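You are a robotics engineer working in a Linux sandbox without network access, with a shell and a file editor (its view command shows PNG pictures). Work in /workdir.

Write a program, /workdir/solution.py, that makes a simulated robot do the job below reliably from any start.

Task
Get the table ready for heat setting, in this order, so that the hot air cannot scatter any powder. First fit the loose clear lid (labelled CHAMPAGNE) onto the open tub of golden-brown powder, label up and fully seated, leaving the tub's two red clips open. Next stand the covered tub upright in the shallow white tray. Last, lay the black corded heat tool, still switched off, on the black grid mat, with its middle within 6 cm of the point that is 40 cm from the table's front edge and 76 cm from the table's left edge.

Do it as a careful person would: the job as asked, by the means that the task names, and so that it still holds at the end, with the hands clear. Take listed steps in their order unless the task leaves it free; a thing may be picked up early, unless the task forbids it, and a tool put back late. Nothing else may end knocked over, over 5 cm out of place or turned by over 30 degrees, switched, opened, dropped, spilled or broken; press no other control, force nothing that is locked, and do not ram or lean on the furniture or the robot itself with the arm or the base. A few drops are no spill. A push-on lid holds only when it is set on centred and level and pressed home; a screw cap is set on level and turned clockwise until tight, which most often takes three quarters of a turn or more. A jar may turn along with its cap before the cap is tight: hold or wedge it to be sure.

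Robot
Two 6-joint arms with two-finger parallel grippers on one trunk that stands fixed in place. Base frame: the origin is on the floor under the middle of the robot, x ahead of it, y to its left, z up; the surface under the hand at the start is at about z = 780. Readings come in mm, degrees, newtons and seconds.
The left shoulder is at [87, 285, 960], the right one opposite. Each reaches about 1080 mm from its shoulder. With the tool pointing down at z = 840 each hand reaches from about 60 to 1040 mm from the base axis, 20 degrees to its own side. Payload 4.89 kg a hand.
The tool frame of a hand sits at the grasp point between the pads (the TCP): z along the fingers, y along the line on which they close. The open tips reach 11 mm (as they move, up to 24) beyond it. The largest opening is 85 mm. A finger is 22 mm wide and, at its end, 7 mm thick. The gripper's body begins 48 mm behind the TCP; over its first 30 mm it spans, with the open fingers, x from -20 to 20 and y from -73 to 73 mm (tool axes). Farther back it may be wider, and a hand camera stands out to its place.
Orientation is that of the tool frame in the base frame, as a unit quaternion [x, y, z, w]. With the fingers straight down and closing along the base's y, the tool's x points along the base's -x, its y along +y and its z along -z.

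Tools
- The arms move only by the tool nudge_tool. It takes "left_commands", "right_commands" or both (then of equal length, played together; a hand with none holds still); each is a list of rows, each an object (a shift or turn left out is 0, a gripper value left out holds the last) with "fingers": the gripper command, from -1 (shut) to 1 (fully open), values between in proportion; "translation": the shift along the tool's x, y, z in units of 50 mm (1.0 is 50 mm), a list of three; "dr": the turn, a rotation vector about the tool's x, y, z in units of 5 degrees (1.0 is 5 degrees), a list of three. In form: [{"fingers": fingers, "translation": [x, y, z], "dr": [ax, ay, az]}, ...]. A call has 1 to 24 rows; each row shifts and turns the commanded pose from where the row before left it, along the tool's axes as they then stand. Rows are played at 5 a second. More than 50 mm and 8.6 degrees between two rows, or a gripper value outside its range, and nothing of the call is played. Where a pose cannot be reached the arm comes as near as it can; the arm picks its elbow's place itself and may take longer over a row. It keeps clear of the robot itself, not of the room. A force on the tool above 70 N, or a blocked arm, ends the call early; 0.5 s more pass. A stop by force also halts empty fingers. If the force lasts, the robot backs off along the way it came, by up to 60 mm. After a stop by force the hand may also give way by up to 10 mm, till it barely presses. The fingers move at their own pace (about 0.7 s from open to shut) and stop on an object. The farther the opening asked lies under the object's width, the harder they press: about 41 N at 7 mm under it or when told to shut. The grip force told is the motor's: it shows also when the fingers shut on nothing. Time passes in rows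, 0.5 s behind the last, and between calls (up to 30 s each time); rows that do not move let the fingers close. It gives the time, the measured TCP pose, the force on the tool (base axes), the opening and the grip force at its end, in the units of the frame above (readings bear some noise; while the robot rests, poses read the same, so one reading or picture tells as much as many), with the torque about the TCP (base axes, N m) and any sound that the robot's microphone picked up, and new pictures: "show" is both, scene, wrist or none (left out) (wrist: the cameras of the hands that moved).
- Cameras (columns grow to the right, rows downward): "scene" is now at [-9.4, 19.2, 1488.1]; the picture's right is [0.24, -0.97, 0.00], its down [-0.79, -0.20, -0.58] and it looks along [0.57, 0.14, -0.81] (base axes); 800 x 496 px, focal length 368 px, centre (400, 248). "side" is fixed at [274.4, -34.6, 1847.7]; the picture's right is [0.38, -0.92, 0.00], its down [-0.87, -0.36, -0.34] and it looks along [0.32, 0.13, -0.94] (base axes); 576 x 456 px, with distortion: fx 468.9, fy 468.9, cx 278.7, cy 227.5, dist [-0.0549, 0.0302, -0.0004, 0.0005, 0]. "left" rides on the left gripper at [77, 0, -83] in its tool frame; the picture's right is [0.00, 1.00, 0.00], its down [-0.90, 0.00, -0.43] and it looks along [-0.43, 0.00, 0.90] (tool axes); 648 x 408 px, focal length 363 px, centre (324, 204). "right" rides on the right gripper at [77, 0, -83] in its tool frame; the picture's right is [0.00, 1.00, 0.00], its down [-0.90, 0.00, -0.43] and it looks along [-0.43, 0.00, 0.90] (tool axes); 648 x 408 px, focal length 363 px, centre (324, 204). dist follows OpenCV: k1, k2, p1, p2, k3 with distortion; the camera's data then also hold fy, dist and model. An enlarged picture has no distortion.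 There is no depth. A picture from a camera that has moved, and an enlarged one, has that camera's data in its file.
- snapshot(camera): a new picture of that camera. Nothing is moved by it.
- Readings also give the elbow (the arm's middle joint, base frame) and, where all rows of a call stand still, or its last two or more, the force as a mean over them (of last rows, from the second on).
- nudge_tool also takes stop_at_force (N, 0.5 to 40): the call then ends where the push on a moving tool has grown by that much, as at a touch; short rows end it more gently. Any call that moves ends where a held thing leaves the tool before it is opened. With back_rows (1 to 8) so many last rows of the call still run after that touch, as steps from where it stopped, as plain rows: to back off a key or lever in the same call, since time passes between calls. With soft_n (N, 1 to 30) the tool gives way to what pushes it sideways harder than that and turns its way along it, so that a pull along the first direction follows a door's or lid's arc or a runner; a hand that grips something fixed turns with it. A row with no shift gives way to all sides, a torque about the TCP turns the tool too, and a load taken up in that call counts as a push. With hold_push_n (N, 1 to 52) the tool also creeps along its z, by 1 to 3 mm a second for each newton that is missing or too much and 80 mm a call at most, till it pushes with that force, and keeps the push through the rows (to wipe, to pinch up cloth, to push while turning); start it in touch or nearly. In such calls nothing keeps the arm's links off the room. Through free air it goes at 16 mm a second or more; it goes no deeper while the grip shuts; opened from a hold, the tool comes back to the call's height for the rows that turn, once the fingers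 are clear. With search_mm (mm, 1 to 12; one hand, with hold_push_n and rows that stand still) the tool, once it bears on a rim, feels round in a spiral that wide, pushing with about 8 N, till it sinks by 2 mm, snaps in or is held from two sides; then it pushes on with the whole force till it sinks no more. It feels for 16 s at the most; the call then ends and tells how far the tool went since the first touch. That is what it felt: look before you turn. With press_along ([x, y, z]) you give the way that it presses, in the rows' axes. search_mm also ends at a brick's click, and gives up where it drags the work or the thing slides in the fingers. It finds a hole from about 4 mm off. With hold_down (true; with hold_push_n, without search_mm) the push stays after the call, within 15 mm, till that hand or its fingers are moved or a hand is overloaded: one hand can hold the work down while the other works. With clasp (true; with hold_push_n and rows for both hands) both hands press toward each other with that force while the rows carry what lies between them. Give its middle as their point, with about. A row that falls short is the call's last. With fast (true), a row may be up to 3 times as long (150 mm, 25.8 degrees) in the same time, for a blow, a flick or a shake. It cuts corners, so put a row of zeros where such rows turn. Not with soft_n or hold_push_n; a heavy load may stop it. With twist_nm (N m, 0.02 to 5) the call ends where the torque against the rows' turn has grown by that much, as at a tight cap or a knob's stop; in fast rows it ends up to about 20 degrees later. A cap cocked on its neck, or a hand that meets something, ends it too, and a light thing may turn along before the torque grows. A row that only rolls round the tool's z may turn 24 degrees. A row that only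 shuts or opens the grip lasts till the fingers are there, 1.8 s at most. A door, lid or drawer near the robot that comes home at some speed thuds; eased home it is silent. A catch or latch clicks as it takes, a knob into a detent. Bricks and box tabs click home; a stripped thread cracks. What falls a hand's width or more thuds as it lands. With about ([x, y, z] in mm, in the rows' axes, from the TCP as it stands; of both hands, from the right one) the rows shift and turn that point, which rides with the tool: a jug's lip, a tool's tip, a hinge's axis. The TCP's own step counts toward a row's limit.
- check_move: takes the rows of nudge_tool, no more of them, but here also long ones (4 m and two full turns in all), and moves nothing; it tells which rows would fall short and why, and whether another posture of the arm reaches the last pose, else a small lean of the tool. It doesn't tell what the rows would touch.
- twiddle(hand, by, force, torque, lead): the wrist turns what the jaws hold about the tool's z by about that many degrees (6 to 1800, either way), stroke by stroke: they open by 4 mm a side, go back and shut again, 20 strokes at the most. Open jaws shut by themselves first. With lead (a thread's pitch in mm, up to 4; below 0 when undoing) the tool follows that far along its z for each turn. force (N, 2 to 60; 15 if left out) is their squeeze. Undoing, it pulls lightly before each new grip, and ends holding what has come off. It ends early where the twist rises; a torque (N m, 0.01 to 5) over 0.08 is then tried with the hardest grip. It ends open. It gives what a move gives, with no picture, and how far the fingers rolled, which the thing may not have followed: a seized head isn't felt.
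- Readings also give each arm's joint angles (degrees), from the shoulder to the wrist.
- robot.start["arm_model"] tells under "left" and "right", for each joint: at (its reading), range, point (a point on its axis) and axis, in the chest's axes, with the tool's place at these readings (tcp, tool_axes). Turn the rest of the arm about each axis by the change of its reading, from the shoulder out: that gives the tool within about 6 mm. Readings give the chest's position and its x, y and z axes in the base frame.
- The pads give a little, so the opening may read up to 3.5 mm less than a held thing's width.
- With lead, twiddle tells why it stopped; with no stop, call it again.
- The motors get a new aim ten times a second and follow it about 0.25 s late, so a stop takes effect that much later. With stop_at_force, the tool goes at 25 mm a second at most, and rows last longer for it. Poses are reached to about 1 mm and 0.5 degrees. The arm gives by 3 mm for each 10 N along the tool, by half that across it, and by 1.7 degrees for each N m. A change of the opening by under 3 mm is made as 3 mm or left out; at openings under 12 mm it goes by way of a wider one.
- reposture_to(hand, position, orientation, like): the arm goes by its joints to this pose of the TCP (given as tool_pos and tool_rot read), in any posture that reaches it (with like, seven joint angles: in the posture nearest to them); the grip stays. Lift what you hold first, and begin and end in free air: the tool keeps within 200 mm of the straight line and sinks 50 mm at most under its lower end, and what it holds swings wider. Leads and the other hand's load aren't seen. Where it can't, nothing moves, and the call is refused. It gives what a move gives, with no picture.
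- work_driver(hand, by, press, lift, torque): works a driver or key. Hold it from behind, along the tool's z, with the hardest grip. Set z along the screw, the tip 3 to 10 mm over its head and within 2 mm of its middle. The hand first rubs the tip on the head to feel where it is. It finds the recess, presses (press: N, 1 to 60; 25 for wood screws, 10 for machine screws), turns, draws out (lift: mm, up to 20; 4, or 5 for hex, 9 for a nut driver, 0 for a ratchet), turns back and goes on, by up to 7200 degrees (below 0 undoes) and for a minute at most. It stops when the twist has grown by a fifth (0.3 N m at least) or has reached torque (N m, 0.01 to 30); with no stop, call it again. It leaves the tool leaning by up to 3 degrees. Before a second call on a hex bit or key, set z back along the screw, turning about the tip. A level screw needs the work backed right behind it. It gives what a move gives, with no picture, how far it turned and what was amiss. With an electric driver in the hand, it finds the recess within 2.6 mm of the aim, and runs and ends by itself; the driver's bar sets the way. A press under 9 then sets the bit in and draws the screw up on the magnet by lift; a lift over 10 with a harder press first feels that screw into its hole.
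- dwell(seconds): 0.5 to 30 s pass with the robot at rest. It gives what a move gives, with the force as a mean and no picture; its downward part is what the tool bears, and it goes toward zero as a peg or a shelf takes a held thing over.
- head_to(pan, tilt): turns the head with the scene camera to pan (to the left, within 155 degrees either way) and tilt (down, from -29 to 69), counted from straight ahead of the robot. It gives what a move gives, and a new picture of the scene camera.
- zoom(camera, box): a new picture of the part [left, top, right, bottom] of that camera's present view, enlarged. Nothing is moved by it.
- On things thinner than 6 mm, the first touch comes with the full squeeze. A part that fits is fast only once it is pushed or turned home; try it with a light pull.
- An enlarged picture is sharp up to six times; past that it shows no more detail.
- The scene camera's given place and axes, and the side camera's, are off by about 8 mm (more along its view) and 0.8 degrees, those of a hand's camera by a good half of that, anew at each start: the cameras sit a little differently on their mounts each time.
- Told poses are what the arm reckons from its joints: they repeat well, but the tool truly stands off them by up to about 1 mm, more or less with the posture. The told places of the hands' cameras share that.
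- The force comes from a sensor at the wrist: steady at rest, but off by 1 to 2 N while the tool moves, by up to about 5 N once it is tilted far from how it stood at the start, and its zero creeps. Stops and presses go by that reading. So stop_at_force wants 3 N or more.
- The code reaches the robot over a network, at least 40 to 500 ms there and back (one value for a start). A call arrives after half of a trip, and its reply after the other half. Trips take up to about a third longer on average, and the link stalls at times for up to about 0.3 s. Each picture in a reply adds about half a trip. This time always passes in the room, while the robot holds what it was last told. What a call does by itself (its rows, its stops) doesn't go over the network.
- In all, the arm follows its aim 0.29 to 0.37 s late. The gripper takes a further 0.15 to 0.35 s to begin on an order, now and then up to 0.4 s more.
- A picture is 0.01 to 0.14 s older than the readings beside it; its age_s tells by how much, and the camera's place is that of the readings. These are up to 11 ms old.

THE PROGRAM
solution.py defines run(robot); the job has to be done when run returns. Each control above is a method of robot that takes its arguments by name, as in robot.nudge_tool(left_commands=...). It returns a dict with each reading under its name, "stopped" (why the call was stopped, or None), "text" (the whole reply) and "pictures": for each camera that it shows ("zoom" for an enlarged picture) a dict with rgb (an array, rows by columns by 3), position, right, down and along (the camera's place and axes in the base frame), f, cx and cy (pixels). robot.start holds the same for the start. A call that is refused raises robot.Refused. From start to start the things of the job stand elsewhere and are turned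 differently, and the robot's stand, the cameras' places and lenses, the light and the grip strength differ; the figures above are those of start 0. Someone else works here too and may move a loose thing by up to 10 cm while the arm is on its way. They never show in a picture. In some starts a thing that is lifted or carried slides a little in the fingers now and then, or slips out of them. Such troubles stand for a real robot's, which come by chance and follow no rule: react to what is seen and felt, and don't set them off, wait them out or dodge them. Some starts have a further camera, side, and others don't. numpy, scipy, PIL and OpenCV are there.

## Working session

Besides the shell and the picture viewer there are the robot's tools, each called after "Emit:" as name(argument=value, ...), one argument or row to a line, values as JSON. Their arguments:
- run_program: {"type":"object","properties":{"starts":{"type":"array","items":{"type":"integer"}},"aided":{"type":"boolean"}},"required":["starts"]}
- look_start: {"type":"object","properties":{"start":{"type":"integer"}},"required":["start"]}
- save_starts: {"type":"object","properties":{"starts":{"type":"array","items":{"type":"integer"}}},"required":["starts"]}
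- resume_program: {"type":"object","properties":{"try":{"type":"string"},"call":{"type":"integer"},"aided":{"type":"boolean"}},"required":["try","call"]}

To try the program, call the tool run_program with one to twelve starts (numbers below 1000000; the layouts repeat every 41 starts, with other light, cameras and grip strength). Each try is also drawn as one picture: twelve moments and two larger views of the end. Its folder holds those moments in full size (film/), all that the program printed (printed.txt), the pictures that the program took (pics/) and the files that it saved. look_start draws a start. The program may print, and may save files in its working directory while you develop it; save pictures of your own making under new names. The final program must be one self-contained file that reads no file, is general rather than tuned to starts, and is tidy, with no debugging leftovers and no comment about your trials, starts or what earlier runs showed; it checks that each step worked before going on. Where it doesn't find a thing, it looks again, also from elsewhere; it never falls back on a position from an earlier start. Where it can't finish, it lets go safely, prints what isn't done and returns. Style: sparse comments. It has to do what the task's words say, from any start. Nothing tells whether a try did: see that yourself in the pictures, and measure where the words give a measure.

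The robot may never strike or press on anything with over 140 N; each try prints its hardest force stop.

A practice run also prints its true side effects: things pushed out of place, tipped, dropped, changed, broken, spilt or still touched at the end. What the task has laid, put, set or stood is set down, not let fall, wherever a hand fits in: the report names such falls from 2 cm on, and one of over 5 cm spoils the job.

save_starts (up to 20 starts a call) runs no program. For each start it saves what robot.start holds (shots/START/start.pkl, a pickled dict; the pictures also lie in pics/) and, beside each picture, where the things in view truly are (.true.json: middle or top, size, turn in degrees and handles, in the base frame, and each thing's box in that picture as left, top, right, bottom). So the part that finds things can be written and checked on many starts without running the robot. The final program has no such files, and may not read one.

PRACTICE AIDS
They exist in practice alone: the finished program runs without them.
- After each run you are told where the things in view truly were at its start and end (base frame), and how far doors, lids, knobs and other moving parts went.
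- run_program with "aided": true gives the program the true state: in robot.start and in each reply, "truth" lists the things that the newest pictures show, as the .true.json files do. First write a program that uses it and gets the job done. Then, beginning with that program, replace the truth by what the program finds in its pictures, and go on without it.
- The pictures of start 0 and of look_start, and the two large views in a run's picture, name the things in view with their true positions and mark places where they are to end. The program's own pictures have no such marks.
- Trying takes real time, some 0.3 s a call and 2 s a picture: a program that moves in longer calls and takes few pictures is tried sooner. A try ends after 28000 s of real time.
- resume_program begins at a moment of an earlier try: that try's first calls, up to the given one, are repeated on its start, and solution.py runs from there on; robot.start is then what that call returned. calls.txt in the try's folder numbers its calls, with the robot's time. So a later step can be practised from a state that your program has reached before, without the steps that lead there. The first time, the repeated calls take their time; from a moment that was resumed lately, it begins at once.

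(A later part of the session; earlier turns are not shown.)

```bash
cd /workdir; python3 -c "
import json,glob
seen={}
for s in range(41):
    for f in glob.glob(f'shots/{s}/pics/*.true.json'):
        for t in json.load(open(f))['things']:
            seen.setdefault(t['name'],(s,t))
for n,(s,t) in seen.items():
    if 'stamp' not in n: print(s,t)
"
mkdir -p v; python3 -c "
import cv2, numpy as np
ims=[cv2.imread(f'shots/{s}/pics/000_scene.png') for s in [1,2,3,4,5,6]]
cv2.imwrite('v/a.png', np.vstack([np.hstack(ims[i:i+2]) for i in (0,2,4)]))
"
```

```text
0 {'name': 'champagne powder tub', 'centre': [871.0, 128.0, 807.0], 'size': [77.0, 110.0, 42.0], 'yaw': -154.0, 'tilt': 0, 'foot_top_z': [786.0, 828.0], 'box': [285, 123, 331, 155]}
0 {'name': 'powder catch tray', 'centre': [488.0, 383.0, 791.0], 'size': [189.0, 140.0, 21.0], 'yaw': 116.0, 'tilt': 0, 'foot_top_z': [780.0, 801.0], 'box': [109, 208, 189, 267]}
0 {'name': 'heat tool', 'centre': [522.0, -269.0, 805.0], 'size': [242.0, 42.0, 49.0], 'yaw': -117.0, 'tilt': 0, 'foot_top_z': [780.0, 829.0], 'box': [378, 286, 463, 375]}
0 {'name': 'glass mat', 'top': [740.0, 245.0, 786.0], 'size': [180.0, 120.0], 'yaw': -90.0}
0 {'name': 'powder spoon', 'centre': [650.0, -185.0, 787.0], 'size': [140.0, 29.0, 14.0], 'yaw': 82.0, 'tilt': 0, 'foot_top_z': [780.0, 794.0], 'handles': [[647.0, -204.0, 787.0]], 'box': [371, 249, 424, 282]}
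0 {'name': 'heat tool switch', 'centre': [521.0, -272.0, 835.0], 'moves': 'slides', 'axis': [0.46, 0.89, 0.0], 'now': 0.0, 'shut_open': [0.0, 8.0], 'box': [418, 324, 427, 333]}
1 {'name': 'fine brush', 'centre': [685.0, -360.0, 785.0], 'size': [225.0, 9.0, 10.0], 'yaw': -88.0, 'tilt': 0, 'foot_top_z': [780.0, 790.0], 'box': [373, 302, 395, 320]}
1 {'name': 'champagne tub lid', 'centre': [570.0, 0.0, 786.0], 'size': [88.0, 114.0, 12.0], 'yaw': -65.0, 'tilt': 0, 'foot_top_z': [780.0, 792.0], 'box': [243, 239, 275, 277]}
1 {'name': 'clear ink lid', 'centre': [895.0, -185.0, 793.0], 'size': [98.0, 68.0, 14.0], 'yaw': -86.0, 'tilt': 0, 'foot_top_z': [786.0, 800.0], 'box': [347, 199, 382, 232]}
1 {'name': 'clear ink pad', 'centre': [895.0, -185.0, 787.0], 'size': [98.0, 68.0, 15.0], 'yaw': -86.0, 'tilt': 0, 'foot_top_z': [780.0, 795.0]}
1 {'name': 'long acrylic block', 'centre': [885.0, -290.0, 789.0], 'size': [80.0, 36.0, 12.0], 'yaw': -87.0, 'tilt': 0, 'foot_top_z': [783.0, 795.0], 'box': [374, 226, 400, 249]}
2 {'name': 'right clip', 'centre': [752.0, 226.0, 816.0], 'handles': [[754.0, 231.0, 814.0]], 'moves': 'turns', 'axis': [-0.9, 0.43, 0.0], 'pivot': [747.0, 216.0, 816.0], 'now': 96.0, 'shut_open': [0.0, 95.0], 'box': [344, 287, 361, 306]}
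2 {'name': 'left clip', 'centre': [707.0, 133.0, 822.0], 'handles': [[705.0, 128.0, 824.0]], 'moves': 'turns', 'axis': [0.9, -0.43, 0.0], 'pivot': [711.0, 141.0, 816.0], 'now': 62.0, 'shut_open': [0.0, 95.0], 'box': [316, 266, 331, 285]}
2 {'name': 'blank black card', 'centre': [715.0, 585.0, 780.0], 'corners': [[750.0, 546.0, 780.0], [746.0, 628.0, 780.0], [680.0, 624.0, 780.0], [684.0, 542.0, 780.0]], 'top_z': 780.0, 'own_corners': [[680.0, 624.0, 780.0], [684.0, 542.0, 780.0], [750.0, 546.0, 780.0], [746.0, 628.0, 780.0]], 'lies_open': 1.0, 'box': [459, 297, 487, 324]}
3 {'name': 'flower mug sticker', 'centre': [842.0, 368.0, 788.0], 'size': [56.0, 54.0, 1.0], 'yaw': -90.0, 'tilt': 1, 'foot_top_z': [787.0, 789.0], 'box': [473, 284, 496, 306]}
3 {'name': 'floral paper panel', 'centre': [869.0, 383.0, 787.0], 'corners': [[942.0, 341.0, 787.0], [930.0, 440.0, 787.0], [797.0, 424.0, 786.0], [809.0, 325.0, 786.0]], 'top_z': 787.0, 'own_corners': [[797.0, 424.0, 786.0], [809.0, 325.0, 786.0], [942.0, 341.0, 787.0], [930.0, 440.0, 787.0]], 'lies_open': 1.0, 'box': [463, 273, 521, 335]}
3 {'name': 'green dandelion panel', 'centre': [871.0, 381.0, 787.0], 'corners': [[931.0, 347.0, 787.0], [925.0, 424.0, 787.0], [811.0, 415.0, 787.0], [817.0, 338.0, 787.0]], 'top_z': 787.0, 'own_corners': [[811.0, 415.0, 787.0], [817.0, 338.0, 787.0], [931.0, 347.0, 787.0], [925.0, 424.0, 787.0]], 'lies_open': 1.0, 'box': [469, 279, 514, 330]}
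4 {'name': 'sage ink lid', 'centre': [770.0, 585.0, 793.0], 'size': [98.0, 68.0, 14.0], 'yaw': -85.0, 'tilt': 0, 'foot_top_z': [786.0, 800.0], 'box': [386, 133, 415, 166]}
4 {'name': 'sage ink pad', 'centre': [770.0, 585.0, 787.0], 'size': [98.0, 68.0, 15.0], 'yaw': -85.0, 'tilt': 0, 'foot_top_z': [780.0, 795.0]}
6 {'name': 'square acrylic block', 'centre': [915.0, -290.0, 786.0], 'size': [60.0, 60.0, 12.0], 'yaw': -96.0, 'tilt': 0, 'foot_top_z': [780.0, 792.0], 'box': [71, 245, 108, 281]}
16 {'name': 'black ink lid', 'centre': [895.0, -135.0, 793.0], 'size': [98.0, 68.0, 14.0], 'yaw': -93.0, 'tilt': 0, 'foot_top_z': [786.0, 800.0], 'box': [84, 197, 119, 240]}
31 {'name': 'black ink pad', 'centre': [895.0, -185.0, 787.0], 'size': [98.0, 68.0, 15.0], 'yaw': -93.0, 'tilt': 0, 'foot_top_z': [780.0, 795.0]}
```

View /workdir/v/a.png

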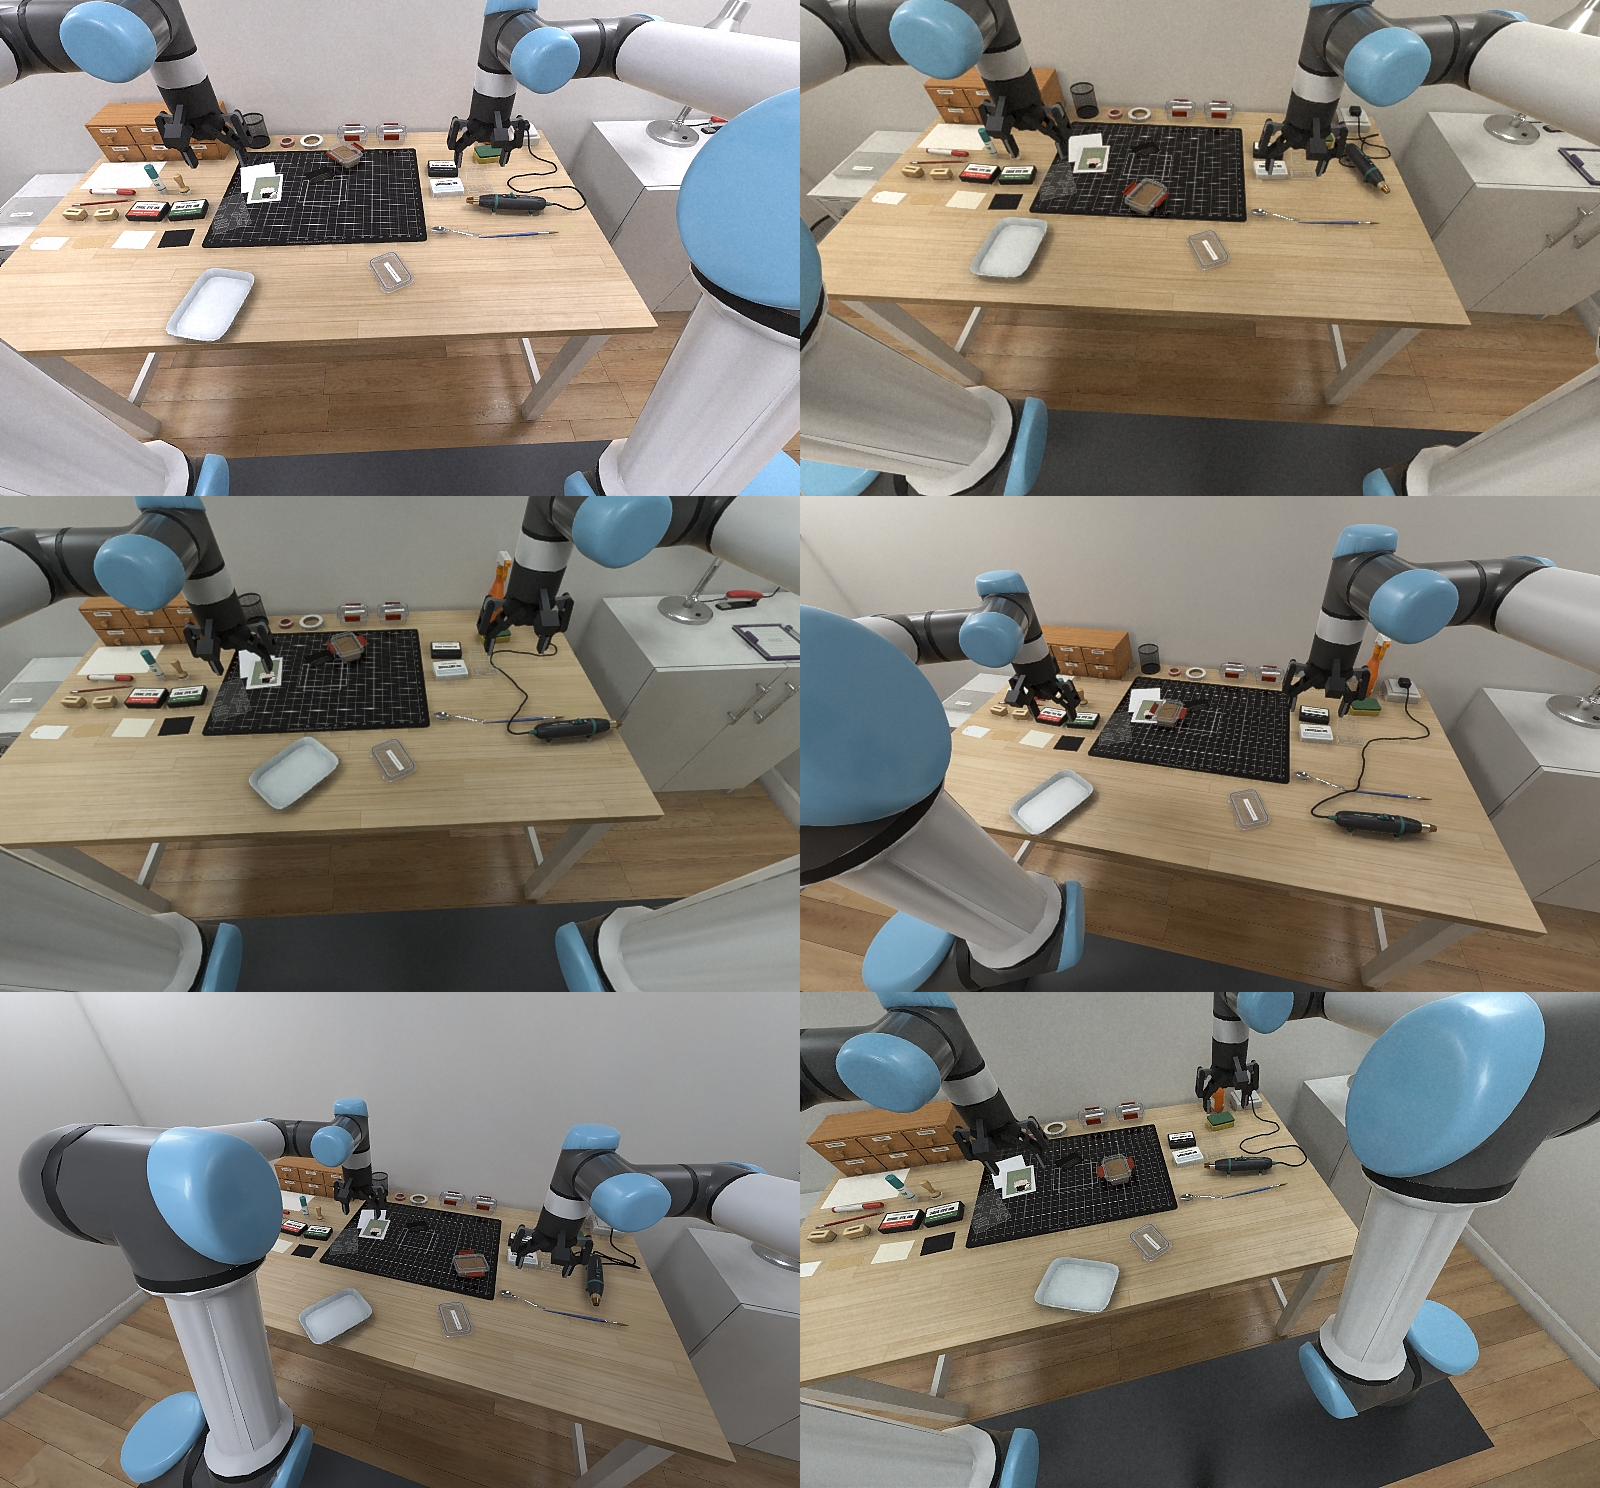

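```bash
cd /workdir; mkdir -p dev; cat > dev/lib0.py <<'E'
import pickle, time
import numpy as np, cv2
from scipy.spatial.transform import Rotation as Rot

def down_rot(yaw, lean=0.0):
    R0 = np.array([[-1., 0, 0], [0, 1, 0], [0, 0, -1]])
    return Rot.from_euler('z', yaw, degrees=True).as_matrix() @ R0 @ Rot.from_euler('y', lean, degrees=True).as_matrix()

class Rig:
    def __init__(s, robot):
        s.r = robot; s.last = robot.start; s.n = 0
        s.fing = {'left': 1.0, 'right': 1.0}
    def pose(s, h):
        return np.array(s.last[h + '_tool_pos'], float), Rot.from_quat(s.last[h + '_tool_rot']).as_matrix()
    def rows(s, h, p1, R1, step=48, turn=8.3, f=None, start=None):
        p0, R0 = start or s.pose(h)
        rv = Rot.from_matrix(R0.T @ R1).as_rotvec()
        n = int(max(1, np.ceil(np.linalg.norm(p1 - p0) / step), np.ceil(np.degrees(np.linalg.norm(rv)) / turn)))
        out = []
        R = R0
        for i in range(n):
            out.append({'fingers': s.fing[h] if f is None else f, 'translation': list(R.T @ (p1 - p0) / n / 50), 'dr': list(np.degrees(rv) / n / 5)})
            R = R @ Rot.from_rotvec(rv / n).as_matrix()
        return out
    def play(s, h, rows, **k):
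        for i in range(0, len(rows), 24):
            s.last = s.r.nudge_tool(**{h + '_commands': rows[i:i + 24]}, **k)
            if s.last['stopped']:
                print('STOP', s.last['stopped']); break
        return s.last
    def go(s, h, p, R, f=None, step=48, **k):
        if f is not None: s.fing[h] = f
        r = s.play(h, s.rows(h, np.array(p, float), R, step=step), **k)
        print('go', h, np.round(p, 1), '->', r[h + '_tool_pos'], r[h + '_tool_rot'], 'F', r[h + '_ft_force'], 'M', r[h + '_moment'], 'o', r[h + '_opening'], r[h + '_gripper_force'], 't', r['time'])
        return r
    def save(s, r, name):
        d = {k: v for k, v in r.items()}
        d['pose'] = {h: s.pose(h) for h in ('left', 'right')}
        pickle.dump(d, open(f'{name}.pkl', 'wb'))
    def snap(s, cam, name):
        r = s.r.snapshot(camera=cam); s.save(r, name); return r['pictures'][cam]
    def zoom(s, cam, box, name):
        r = s.r.zoom(camera=cam, box=[int(b) for b in box]); s.save(r, name); return r['pictures']['zoom']

def project(pic, P):
    d = np.asarray(P, float) - pic['position']
    z = d @ pic['along']
    return np.stack([pic['cx'] + pic['f'] * (d @ pic['right']) / z, pic['cy'] + pic['f'] * (d @ pic['down']) / z], -1)

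def truth(r, name):
    for t in r['truth']['things'] if isinstance(r['truth'], dict) else r['truth']:
        if t['name'] == name: return t
E
cat > dev/ex1.py <<'E'
def run(robot):
    g = Rig(robot)
    print(type(robot.start['truth']), [t['name'] for t in (robot.start['truth']['things'] if isinstance(robot.start['truth'], dict) else robot.start['truth'])])
    lid = np.array([520, 0, 786.]); tub = np.array([871, 128, 807.]); tool = np.array([522, -269, 805.])
    def look(h, P, yaw, lean, d, name, half=130):
        R = down_rot(yaw, lean)
        ax = R @ np.array([-0.43, 0, 0.903])
        p = P - ax * d - R @ np.array([77, 0, -83.])
        g.go(h, p, R)
        pic = g.snap(h, name)
        u = project(pic, P)
        z = g.zoom(h, [u[0] - half, u[1] - half * .63, u[0] + half, u[1] + half * .63], name + 'z')
        print({k: (v.shape if k == 'rgb' else v) for k, v in z.items()})
    look('right', lid, 25, 0, 260, 'lid0')
    look('right', lid, 25, -35, 260, 'lid1')
    look('right', lid, -65, -45, 260, 'lid2')
    g.go('right', [500, -100, 1000], down_rot(0))
    look('right', tool, -27, 0, 330, 'tool0', 160)
    look('right', tool, -27, -40, 330, 'tool1', 160)
    g.go('right', [500, -300, 1050], down_rot(0))
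    look('left', tub, 26, 0, 260, 'tub0')
    look('left', tub, 26, -35, 260, 'tub1')
    look('left', tub, -64, -40, 260, 'tub2')
    print(g.last['text'])
E
cat dev/lib0.py dev/ex1.py > solution.py; python3 -c "
exec(open('dev/lib0.py').read())
R=down_rot(0,-35); print(R[:,2], R@np.array([-.43,0,.9]))
R=down_rot(0,35); print(R[:,2], R@np.array([-.43,0,.9]))"
```

```text
[ 0.57357644  0.         -0.81915204] [ 0.86845417  0.         -0.49059897]
[-0.57357644  0.         -0.81915204] [-0.16398341  0.         -0.98387471]
```

```bash
cd /workdir; sed -i "s/lid, 25, 0, 260, 'lid0'/lid, 25, 25, 260, 'lid0'/; s/lid, -65, -45/lid, -65, -35/; s/tool, -27, 0, 330/tool, -27, 25, 330/; s/tool, -27, -40/tool, -27, -30/; s/tub, 26, 0, 260/tub, 26, 25, 280/; s/tub, -64, -40, 260/tub, -64, -35, 280/; s/tub, 26, -35, 260/tub, 26, -35, 280/" dev/ex1.py; cat dev/lib0.py dev/ex1.py > solution.py
```

```text
(no output)
```

Emit:
run_program(
  starts=[0],
  aided=true,
)

```text
start 0: the program ran to its end; ended at 29 s after 26 calls; force stops 0; side effects: none; picture: runs/004_start0/film.png
truly, at the start (base frame, mm): champagne powder tub middle [871.0, 128.0, 807.0], turned -154.0 degrees; powder catch tray middle [488.0, 383.0, 791.0], turned 116.0 degrees; heat tool middle [522.0, -269.0, 805.0], turned -117.0 degrees; glass mat top [740.0, 245.0, 786.0], turned -90.0 degrees; dandelion seed stamp middle [718.0, 406.0, 788.0], turned -90.0 degrees; big dandelion stamp middle [729.0, 419.0, 788.0], turned -90.0 degrees; thank you stamp middle [700.0, 469.0, 788.0], turned -90.0 degrees; powder spoon middle [650.0, -185.0, 787.0], turned 82.0 degrees; second dandelion stamp middle [730.0, 438.0, 788.0], turned -90.0 degrees; love stamp middle [718.0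, 477.0, 788.0], turned -90.0 degrees; small word stamp middle [765.0, 425.0, 788.0], turned -90.0 degrees; hello stamp middle [739.0, 491.0, 788.0], turned -90.0 degrees; clear stamp sheet middle [758.0, 467.0, 786.0], turned -66.0 degrees; puffball stamp middle [783.0, 432.0, 788.0], turned -90.0 degrees; heat tool switch middle [521.0, -272.0, 835.0], slid to 0.0 (shut 0.0, open 8.0); wish stamp middle [776.0, 501.0, 788.0], turned -90.0 degrees
truly, at the end (base frame, mm): champagne powder tub middle [871.0, 128.0, 807.0], turned -154.0 degrees; powder catch tray middle [488.0, 383.0, 791.0], turned 116.0 degrees; heat tool middle [522.0, -269.0, 805.0], turned -117.0 degrees; glass mat top [740.0, 245.0, 786.0], turned -90.0 degrees; left clip middle [916.0, 150.0, 822.0], turned to 62.0 degrees (shut 0.0, open 95.0); right clip middle [824.0, 104.0, 816.0], turned to 96.0 degrees (shut 0.0, open 95.0); black birthday card middle [931.0, 220.0, 786.0], its own corners [[881.0, 238.0, 786.0], [924.0, 168.0, 786.0], [980.0, 202.0, 786.0], [937.0, 272.0, 786.0]], 100% lying open; flower mug sticker middle [842.0, 368.0, 788.0], turned -90.0 degrees; green dandelion panel middle [871.0, 381.0, 787.0], its own corners [[811.0, 415.0, 787.0], [817.0, 338.0, 787.0], [931.0, 347.0, 787.0], [925.0, 424.0, 787.0]], 100% lying open; floral paper panel middle [869.0, 383.0, 787.0], its own corners [[797.0, 424.0, 786.0], [809.0, 325.0, 786.0], [942.0, 341.0, 787.0], [930.0, 440.0, 787.0]], 100% lying open; heat tool switch middle [521.0, -272.0, 835.0], slid to 0.0 (shut 0.0, open 8.0); white card layer middle [929.0, 419.0, 786.0], its own corners [[847.0, 452.0, 787.0], [876.0, 348.0, 786.0], [1011.0, 385.0, 786.0], [982.0, 489.0, 786.0]], 100% lying open; clear stamp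 sheet middle [758.0, 467.0, 786.0], turned -66.0 degrees; fine brush middle [635.0, -360.0, 785.0], turned -88.0 degrees; buttons tub left clip middle [1100.0, 120.0, 821.0], turned to -0.0 degrees (shut 0.0, open 95.0); powder spoon middle [650.0, -185.0, 787.0], turned 82.0 degrees
truly, parts that move: heat tool switch slides from 0 (shut) to 8 (open) mm: 0 at the start, 0 to 0 on the way, 0 at the end; left clip turns from 0 (shut) to 95 (open) degrees: 62 at the start, 62 to 62 on the way, 62 at the end; right clip turns from 0 (shut) to 95 (open) degrees: 96 at the start, 96 to 96 on the way, 96 at the end; buttons tub left clip turns from 0 (shut) to 95 (open) degrees: -0 at the start, -0 to -0 on the way, -0 at the end
[375.9, -194.9, 958.8] [0.225, 0.939, -0.061, 0.252] F [1.2, -0.4, -0.7] M [0.05, 0.08, -0.01] o 85.1 0.1 t 15.8
{'position': array([ 279.6, -147.1,  994.1]), 'right': array([ 0.4526,  0.8918, -0.0044]), 'down': array([ 0.5074, -0.2534,  0.8236]), 'along': array([ 0.7333, -0.375 , -0.5672]), 'f': 733.0, 'cx': 320.0, 'cy': 210.1, 'age_s': 0.035, 'rgb': (408, 648, 3)}
go right [ 500 -300 1050] -> [500.5, -300.5, 1048.8] [-0.003, 1.0, 0.004, -0.002] F [0.1, 0.0, -0.5] M [0.01, 0.05, 0.02] o 85.1 0.2 t 18.0
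go left [900.2 142.2 979.3] -> [841.3, 209.7, 988.5] [-0.166, 0.973, -0.038, -0.156] F [0.8, 0.6, 0.7] M [-0.09, 0.06, 0.0] o 85.1 0.0 t 21.1
{'position': array([ 796. ,  196.8, 1091.8]), 'right': array([-0.3341,  0.9422, -0.0254]), 'down': array([0.9345, 0.3347, 0.1208]), 'along': array([ 0.1223,  0.0166, -0.9923]), 'f': 902.8, 'cx': 582.7, 'cy': 166.7, 'age_s': 0.049, 'rgb': (408, 648, 3)}
go left [751.5  69.7 921.2] -> [752.4, 68.9, 921.1] [-0.217, 0.928, 0.066, 0.294] F [0.6, -0.9, -0.5] M [0.12, 0.01, 0.1] o 85.1 0.0 t 24.8
{'position': array([652.5,  20.7, 945.4]), 'right': array([-0.4423,  0.8969, -0.0073]), 'down': array([0.439 , 0.2235, 0.8702]), 'along': array([ 0.7821,  0.3817, -0.4926]), 'f': 902.8, 'cx': 324.0, 'cy': 206.5, 'age_s': 0.033, 'rgb': (408, 648, 3)}
go left [812.7 247.5 921.2] -> [812.8, 247.2, 922.4] [0.506, 0.809, -0.159, 0.253] F [0.8, 0.0, -0.4] M [-0.01, 0.08, -0.04] o 85.1 0.0 t 28.2
{'position': array([764.3, 348.1, 946.1]), 'right': array([ 0.8994,  0.4372, -0.0026]), 'down': array([ 0.2178, -0.4428,  0.8697]), 'along': array([ 0.3791, -0.7828, -0.4935]), 'f': 904.5, 'cx': 324.0, 'cy': 205.2, 'age_s': 0.051, 'rgb': (408, 648, 3)}
time: 28.2
left_tool_pos: [812.8, 247.2, 922.4]
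left_tool_rot: [0.506, 0.809, -0.159, 0.253]
left_ft_force: [0.8, 0.0, -0.4]
left_moment: [-0.01, 0.08, -0.04]
left_opening: 85.1
left_gripper_force: 0.0
left_joint angles: [-7.1, 35.9, 0.0, 85.6, 134.1, 57.3, -67.5]
left_elbow: [308.1, 443.9, 1304.0]
right_tool_pos: [500.7, -300.2, 1048.4]
right_tool_rot: [-0.002, 1.0, 0.003, -0.001]
right_ft_force: [0.1, -0.5, 0.0]
right_moment: [0.08, 0.01, 0.01]
right_opening: 85.1
right_gripper_force: 0.0
right_joint angles: [-2.0, -6.0, 0.0, 109.5, 103.4, 89.7, -2.1]
right_elbow: [16.0, -411.0, 1383.0]
left joints allow a turn about the tool's z of: [100.0, -240.0]
chest position: [-0.0, -0.1, 960.1]
chest axes: [[1.0, 0.0001, 0.0001], [-0.0001, 1.0, 0.0002], [-0.0001, -0.0002, 1.0]]
head pan, tilt: [14.1, 54.2]
```

```bash
cd /workdir; ls runs/004_start0 runs/004_start0/pics; cat runs/004_start0/printed.txt | grep -v '^{' | head -20; cat runs/004_start0/calls.txt | cut -c1-200 | head; python3 -c "
import cv2, numpy as np, pickle
def L(n):
    d=pickle.load(open(f'runs/004_start0/{n}.pkl','rb')); return list(d['pictures'].values())[0]['rgb'][:,:,::-1]
for o,k in (('lid',3),('tub',3),('tool',2)):
    cv2.imwrite(f'v/{o}.png', np.vstack([np.hstack([L(f'{o}{i}'),L(f'{o}{i}z')]) for i in range(k)]))
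"
```

```text
runs/004_start0:
calls.txt
film
film.png
lid0.pkl
lid0z.pkl
lid1.pkl
lid1z.pkl
lid2.pkl
lid2z.pkl
pics
printed.txt
solution.py
tool0.pkl
tool0z.pkl
tool1.pkl
tool1z.pkl
tub0.pkl
tub0z.pkl
tub1.pkl
tub1z.pkl
tub2.pkl
tub2z.pkl

runs/004_start0/pics:
000_left.json
000_left.png
000_right.json
000_right.png
000_scene.json
000_scene.png
000_side.json
000_side.png
002_right.json
002_right.png
003_zoom.json
003_zoom.png
005_right.json
005_right.png
006_zoom.json
006_zoom.png
009_right.json
009_right.png
010_zoom.json
010_zoom.png
014_right.json
014_right.png
015_zoom.json
015_zoom.png
017_right.json
017_right.png
018_zoom.json
018_zoom.png
022_left.json
022_left.png
023_zoom.json
023_zoom.png
026_left.json
026_left.png
027_zoom.json
027_zoom.png
029_left.json
029_left.png
030_zoom.json
030_zoom.png
<class 'list'> ['champagne powder tub', 'powder catch tray', 'heat tool', 'glass mat', 'dandelion seed stamp', 'big dandelion stamp', 'thank you stamp', 'powder spoon', 'second dandelion stamp', 'love stamp', 'small word stamp', 'hello stamp', 'clear stamp sheet', 'puffball stamp', 'heat tool switch', 'wish stamp']
go right [549.6  13.8 938.3] -> [548.4, 14.9, 937.8] [-0.213, 0.953, -0.05, -0.212] F [0.1, 0.6, -0.5] M [-0.07, 0.03, 0.04] o 85.1 0.0 t 1.8
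go right [415.3 -48.8 890.4] -> [415.4, -49.2, 891.0] [-0.202, 0.932, 0.067, 0.295] F [0.6, -0.6, -1.0] M [0.15, 0.0, 0.05] o 85.1 0.0 t 4.7
go right [471.2 104.7 890.4] -> [470.4, 104.4, 890.1] [0.512, 0.805, -0.162, 0.254] F [0.5, 0.2, 0.3] M [0.0, 0.05, -0.06] o 85.1 0.1 t 8.1
go right [ 500 -100 1000] -> [500.4, -99.3, 999.9] [-0.002, 1.0, 0.001, 0.002] F [0.4, 0.5, -0.3] M [-0.05, 0.06, 0.01] o 85.1 0.0 t 11.3
go right [ 550.5 -283.5 1027.3] -> [550.4, -284.0, 1027.9] [0.23, 0.949, 0.05, -0.211] F [-0.5, 0.7, -0.8] M [-0.05, -0.04, 0.02] o 85.1 0.0 t 13.1
go right [ 376.1 -194.7  958.7] -> [375.9, -194.9, 958.8] [0.225, 0.939, -0.061, 0.252] F [1.2, -0.4, -0.7] M [0.05, 0.08, -0.01] o 85.1 0.1 t 15.8
go right [ 500 -300 1050] -> [500.5, -300.5, 1048.8] [-0.003, 1.0, 0.004, -0.002] F [0.1, 0.0, -0.5] M [0.01, 0.05, 0.02] o 85.1 0.2 t 18.0
go left [900.2 142.2 979.3] -> [841.3, 209.7, 988.5] [-0.166, 0.973, -0.038, -0.156] F [0.8, 0.6, 0.7] M [-0.09, 0.06, 0.0] o 85.1 0.0 t 21.1
go left [751.5  69.7 921.2] -> [752.4, 68.9, 921.1] [-0.217, 0.928, 0.066, 0.294] F [0.6, -0.9, -0.5] M [0.12, 0.01, 0.1] o 85.1 0.0 t 24.8
go left [812.7 247.5 921.2] -> [812.8, 247.2, 922.4] [0.506, 0.809, -0.159, 0.253] F [0.8, 0.0, -0.4] M [-0.01, 0.08, -0.04] o 85.1 0.0 t 28.2
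time: 28.2
left_tool_pos: [812.8, 247.2, 922.4]
left_tool_rot: [0.506, 0.809, -0.159, 0.253]
left_ft_force: [0.8, 0.0, -0.4]
left_moment: [-0.01, 0.08, -0.04]
left_opening: 85.1
left_gripper_force: 0.0
left_joint angles: [-7.1, 35.9, 0.0, 85.6, 134.1, 57.3, -67.5]
left_elbow: [308.1, 443.9, 1304.0]
1 1.8 s nudge_tool
2 2.0 s snapshot
3 2.2 s zoom
4 4.7 s nudge_tool
5 4.8 s snapshot
6 5.1 s zoom
7 8.1 s nudge_tool
8 8.3 s snapshot
9 8.6 s zoom
10 11.3 s nudge_tool
```

View /workdir/v/lid.png

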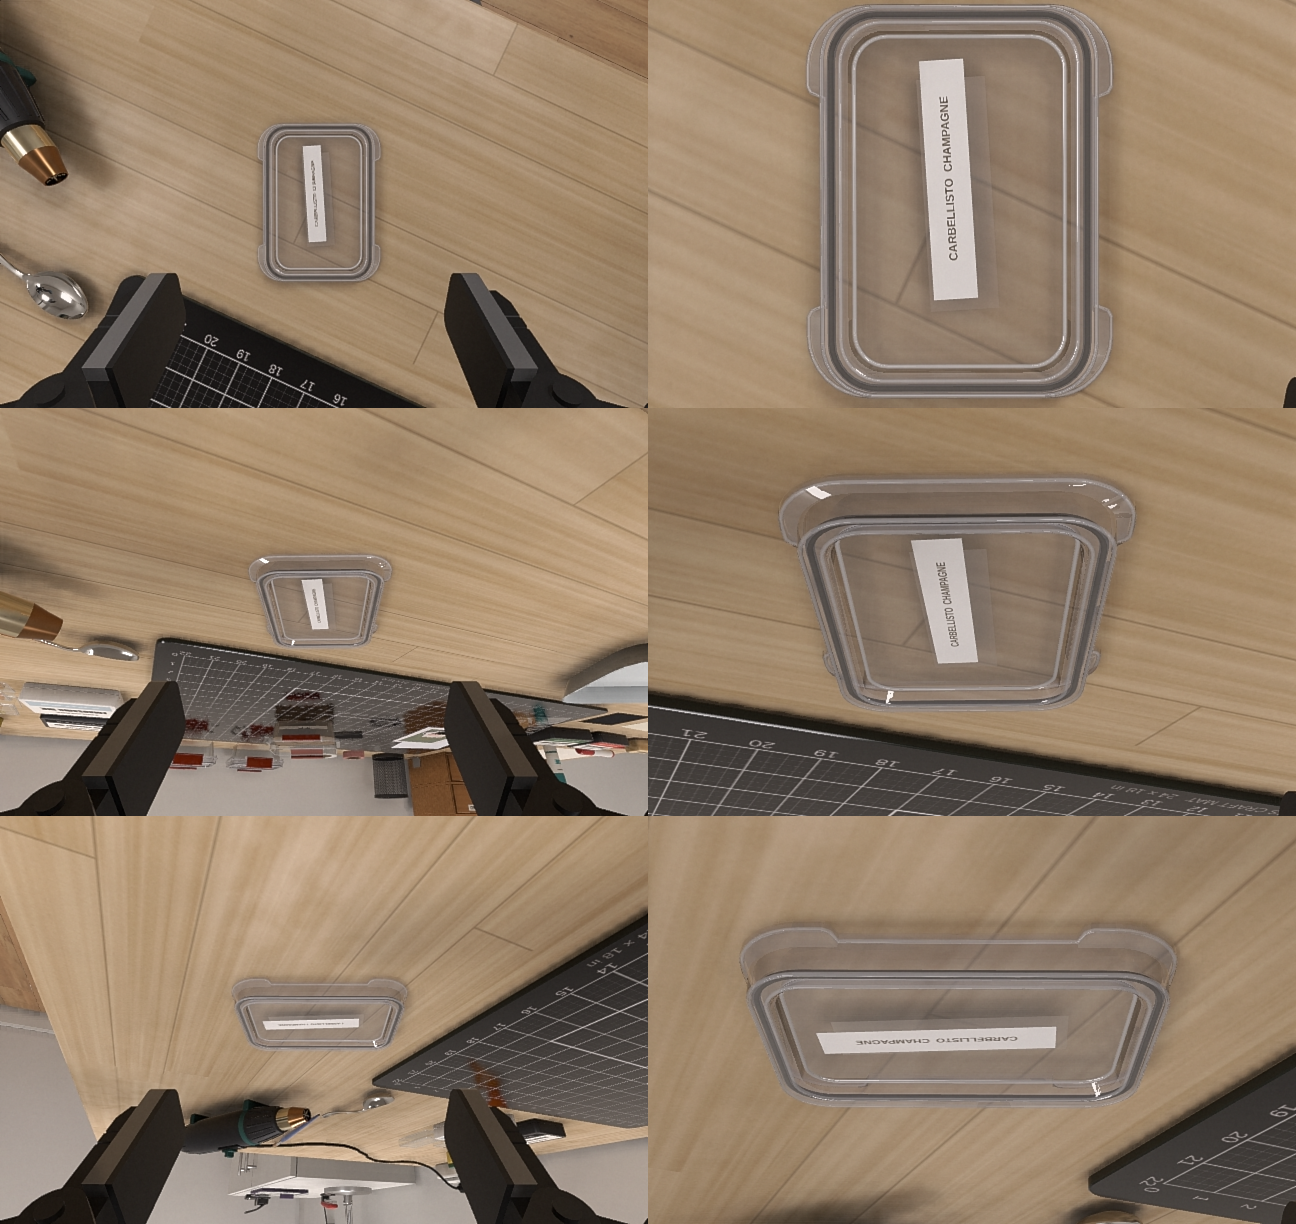

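View /workdir/v/tub.png

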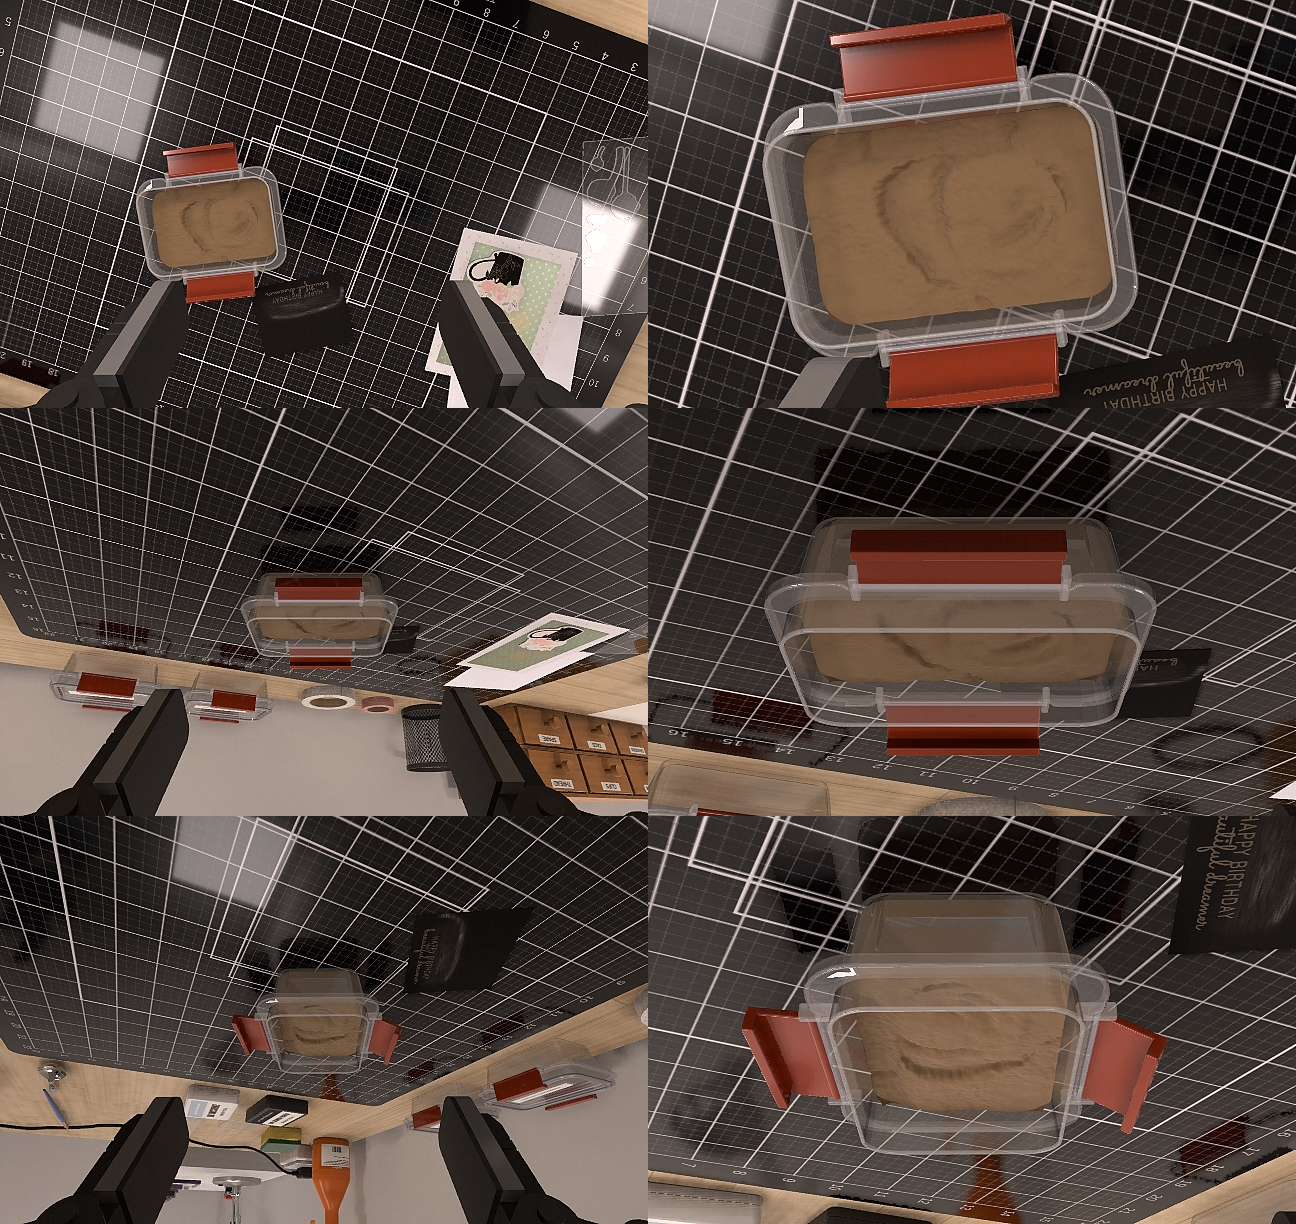

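View /workdir/v/tool.png

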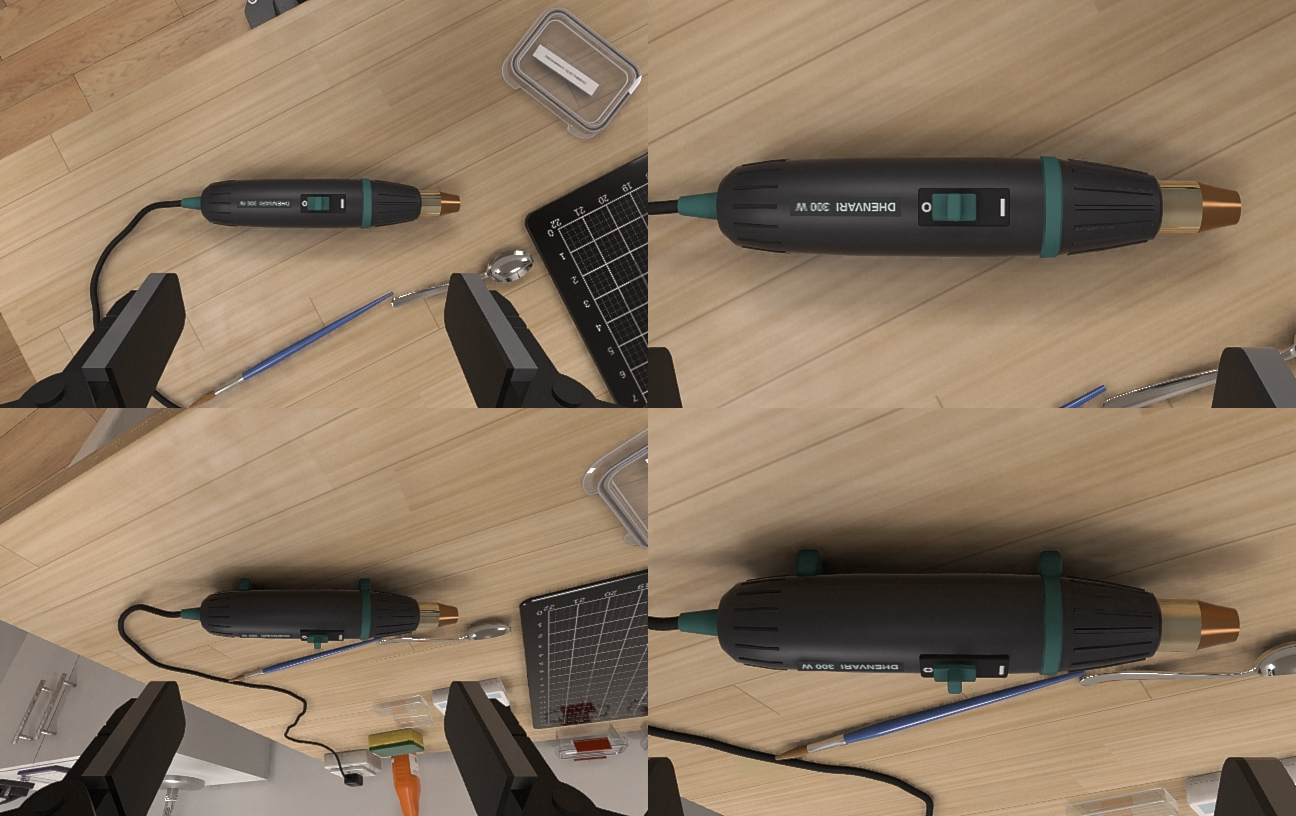

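```bash
cd /workdir; cat > dev/ex2.py <<'E'
def run(robot):
    g = Rig(robot)
    h = 'left'
    def fine(p, R, n=2):
        for i in range(n): g.go(h, p, R)
    def grip(f):
        g.fing[h] = f
        r = g.play(h, [{'fingers': f}]); print('grip', f, r[h + '_opening'], r[h + '_gripper_force'], r[h+'_ft_force'], r['time'])
    def touch(d, F=4, step=3):
        p, R = g.pose(h)
        r = g.play(h, g.rows(h, p + [0, 0, -d], R, step=step), stop_at_force=F)
        print('touch', r[h + '_tool_pos'], r[h + '_ft_force'], r[h + '_moment'], r[h + '_opening'], r['time'], r['text'][:300] if r['stopped'] else '')
    R = down_rot(0)
    g.go(h, [500, 180, 900], R)
    for o in (85, 80, 72, 42, 20, 0):
        g.go(h, [500, 180, 815], R)
        grip(o / 42.5 - 1)
        g.snap(h, f'fing{o}')
        touch(35)
    g.go(h, [500, 180, 860], R, f=1)
    R = down_rot(25)
    g.go(h, [520, 0, 860], R)
    fine([520, 0, 815], R, 3)
    g.snap(h, 'pre')
    g.go(h, [520, 0, 798], R, stop_at_force=5)
    g.snap(h, 'pre2')
    grip(-1)
    g.go(h, [520, 0, 900], R)
    g.snap(h, 'held')
    R = down_rot(-64)
    g.go(h, [871, 128, 900], R)
    fine([871, 128, 862], R, 3)
    g.snap(h, 'over')
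    touch(40, 4, 2)
    g.snap(h, 'on')
    print(truth(g.last, 'champagne tub lid'))
E
cat dev/lib0.py dev/ex2.py > solution.py
```

```text
(no output)
```

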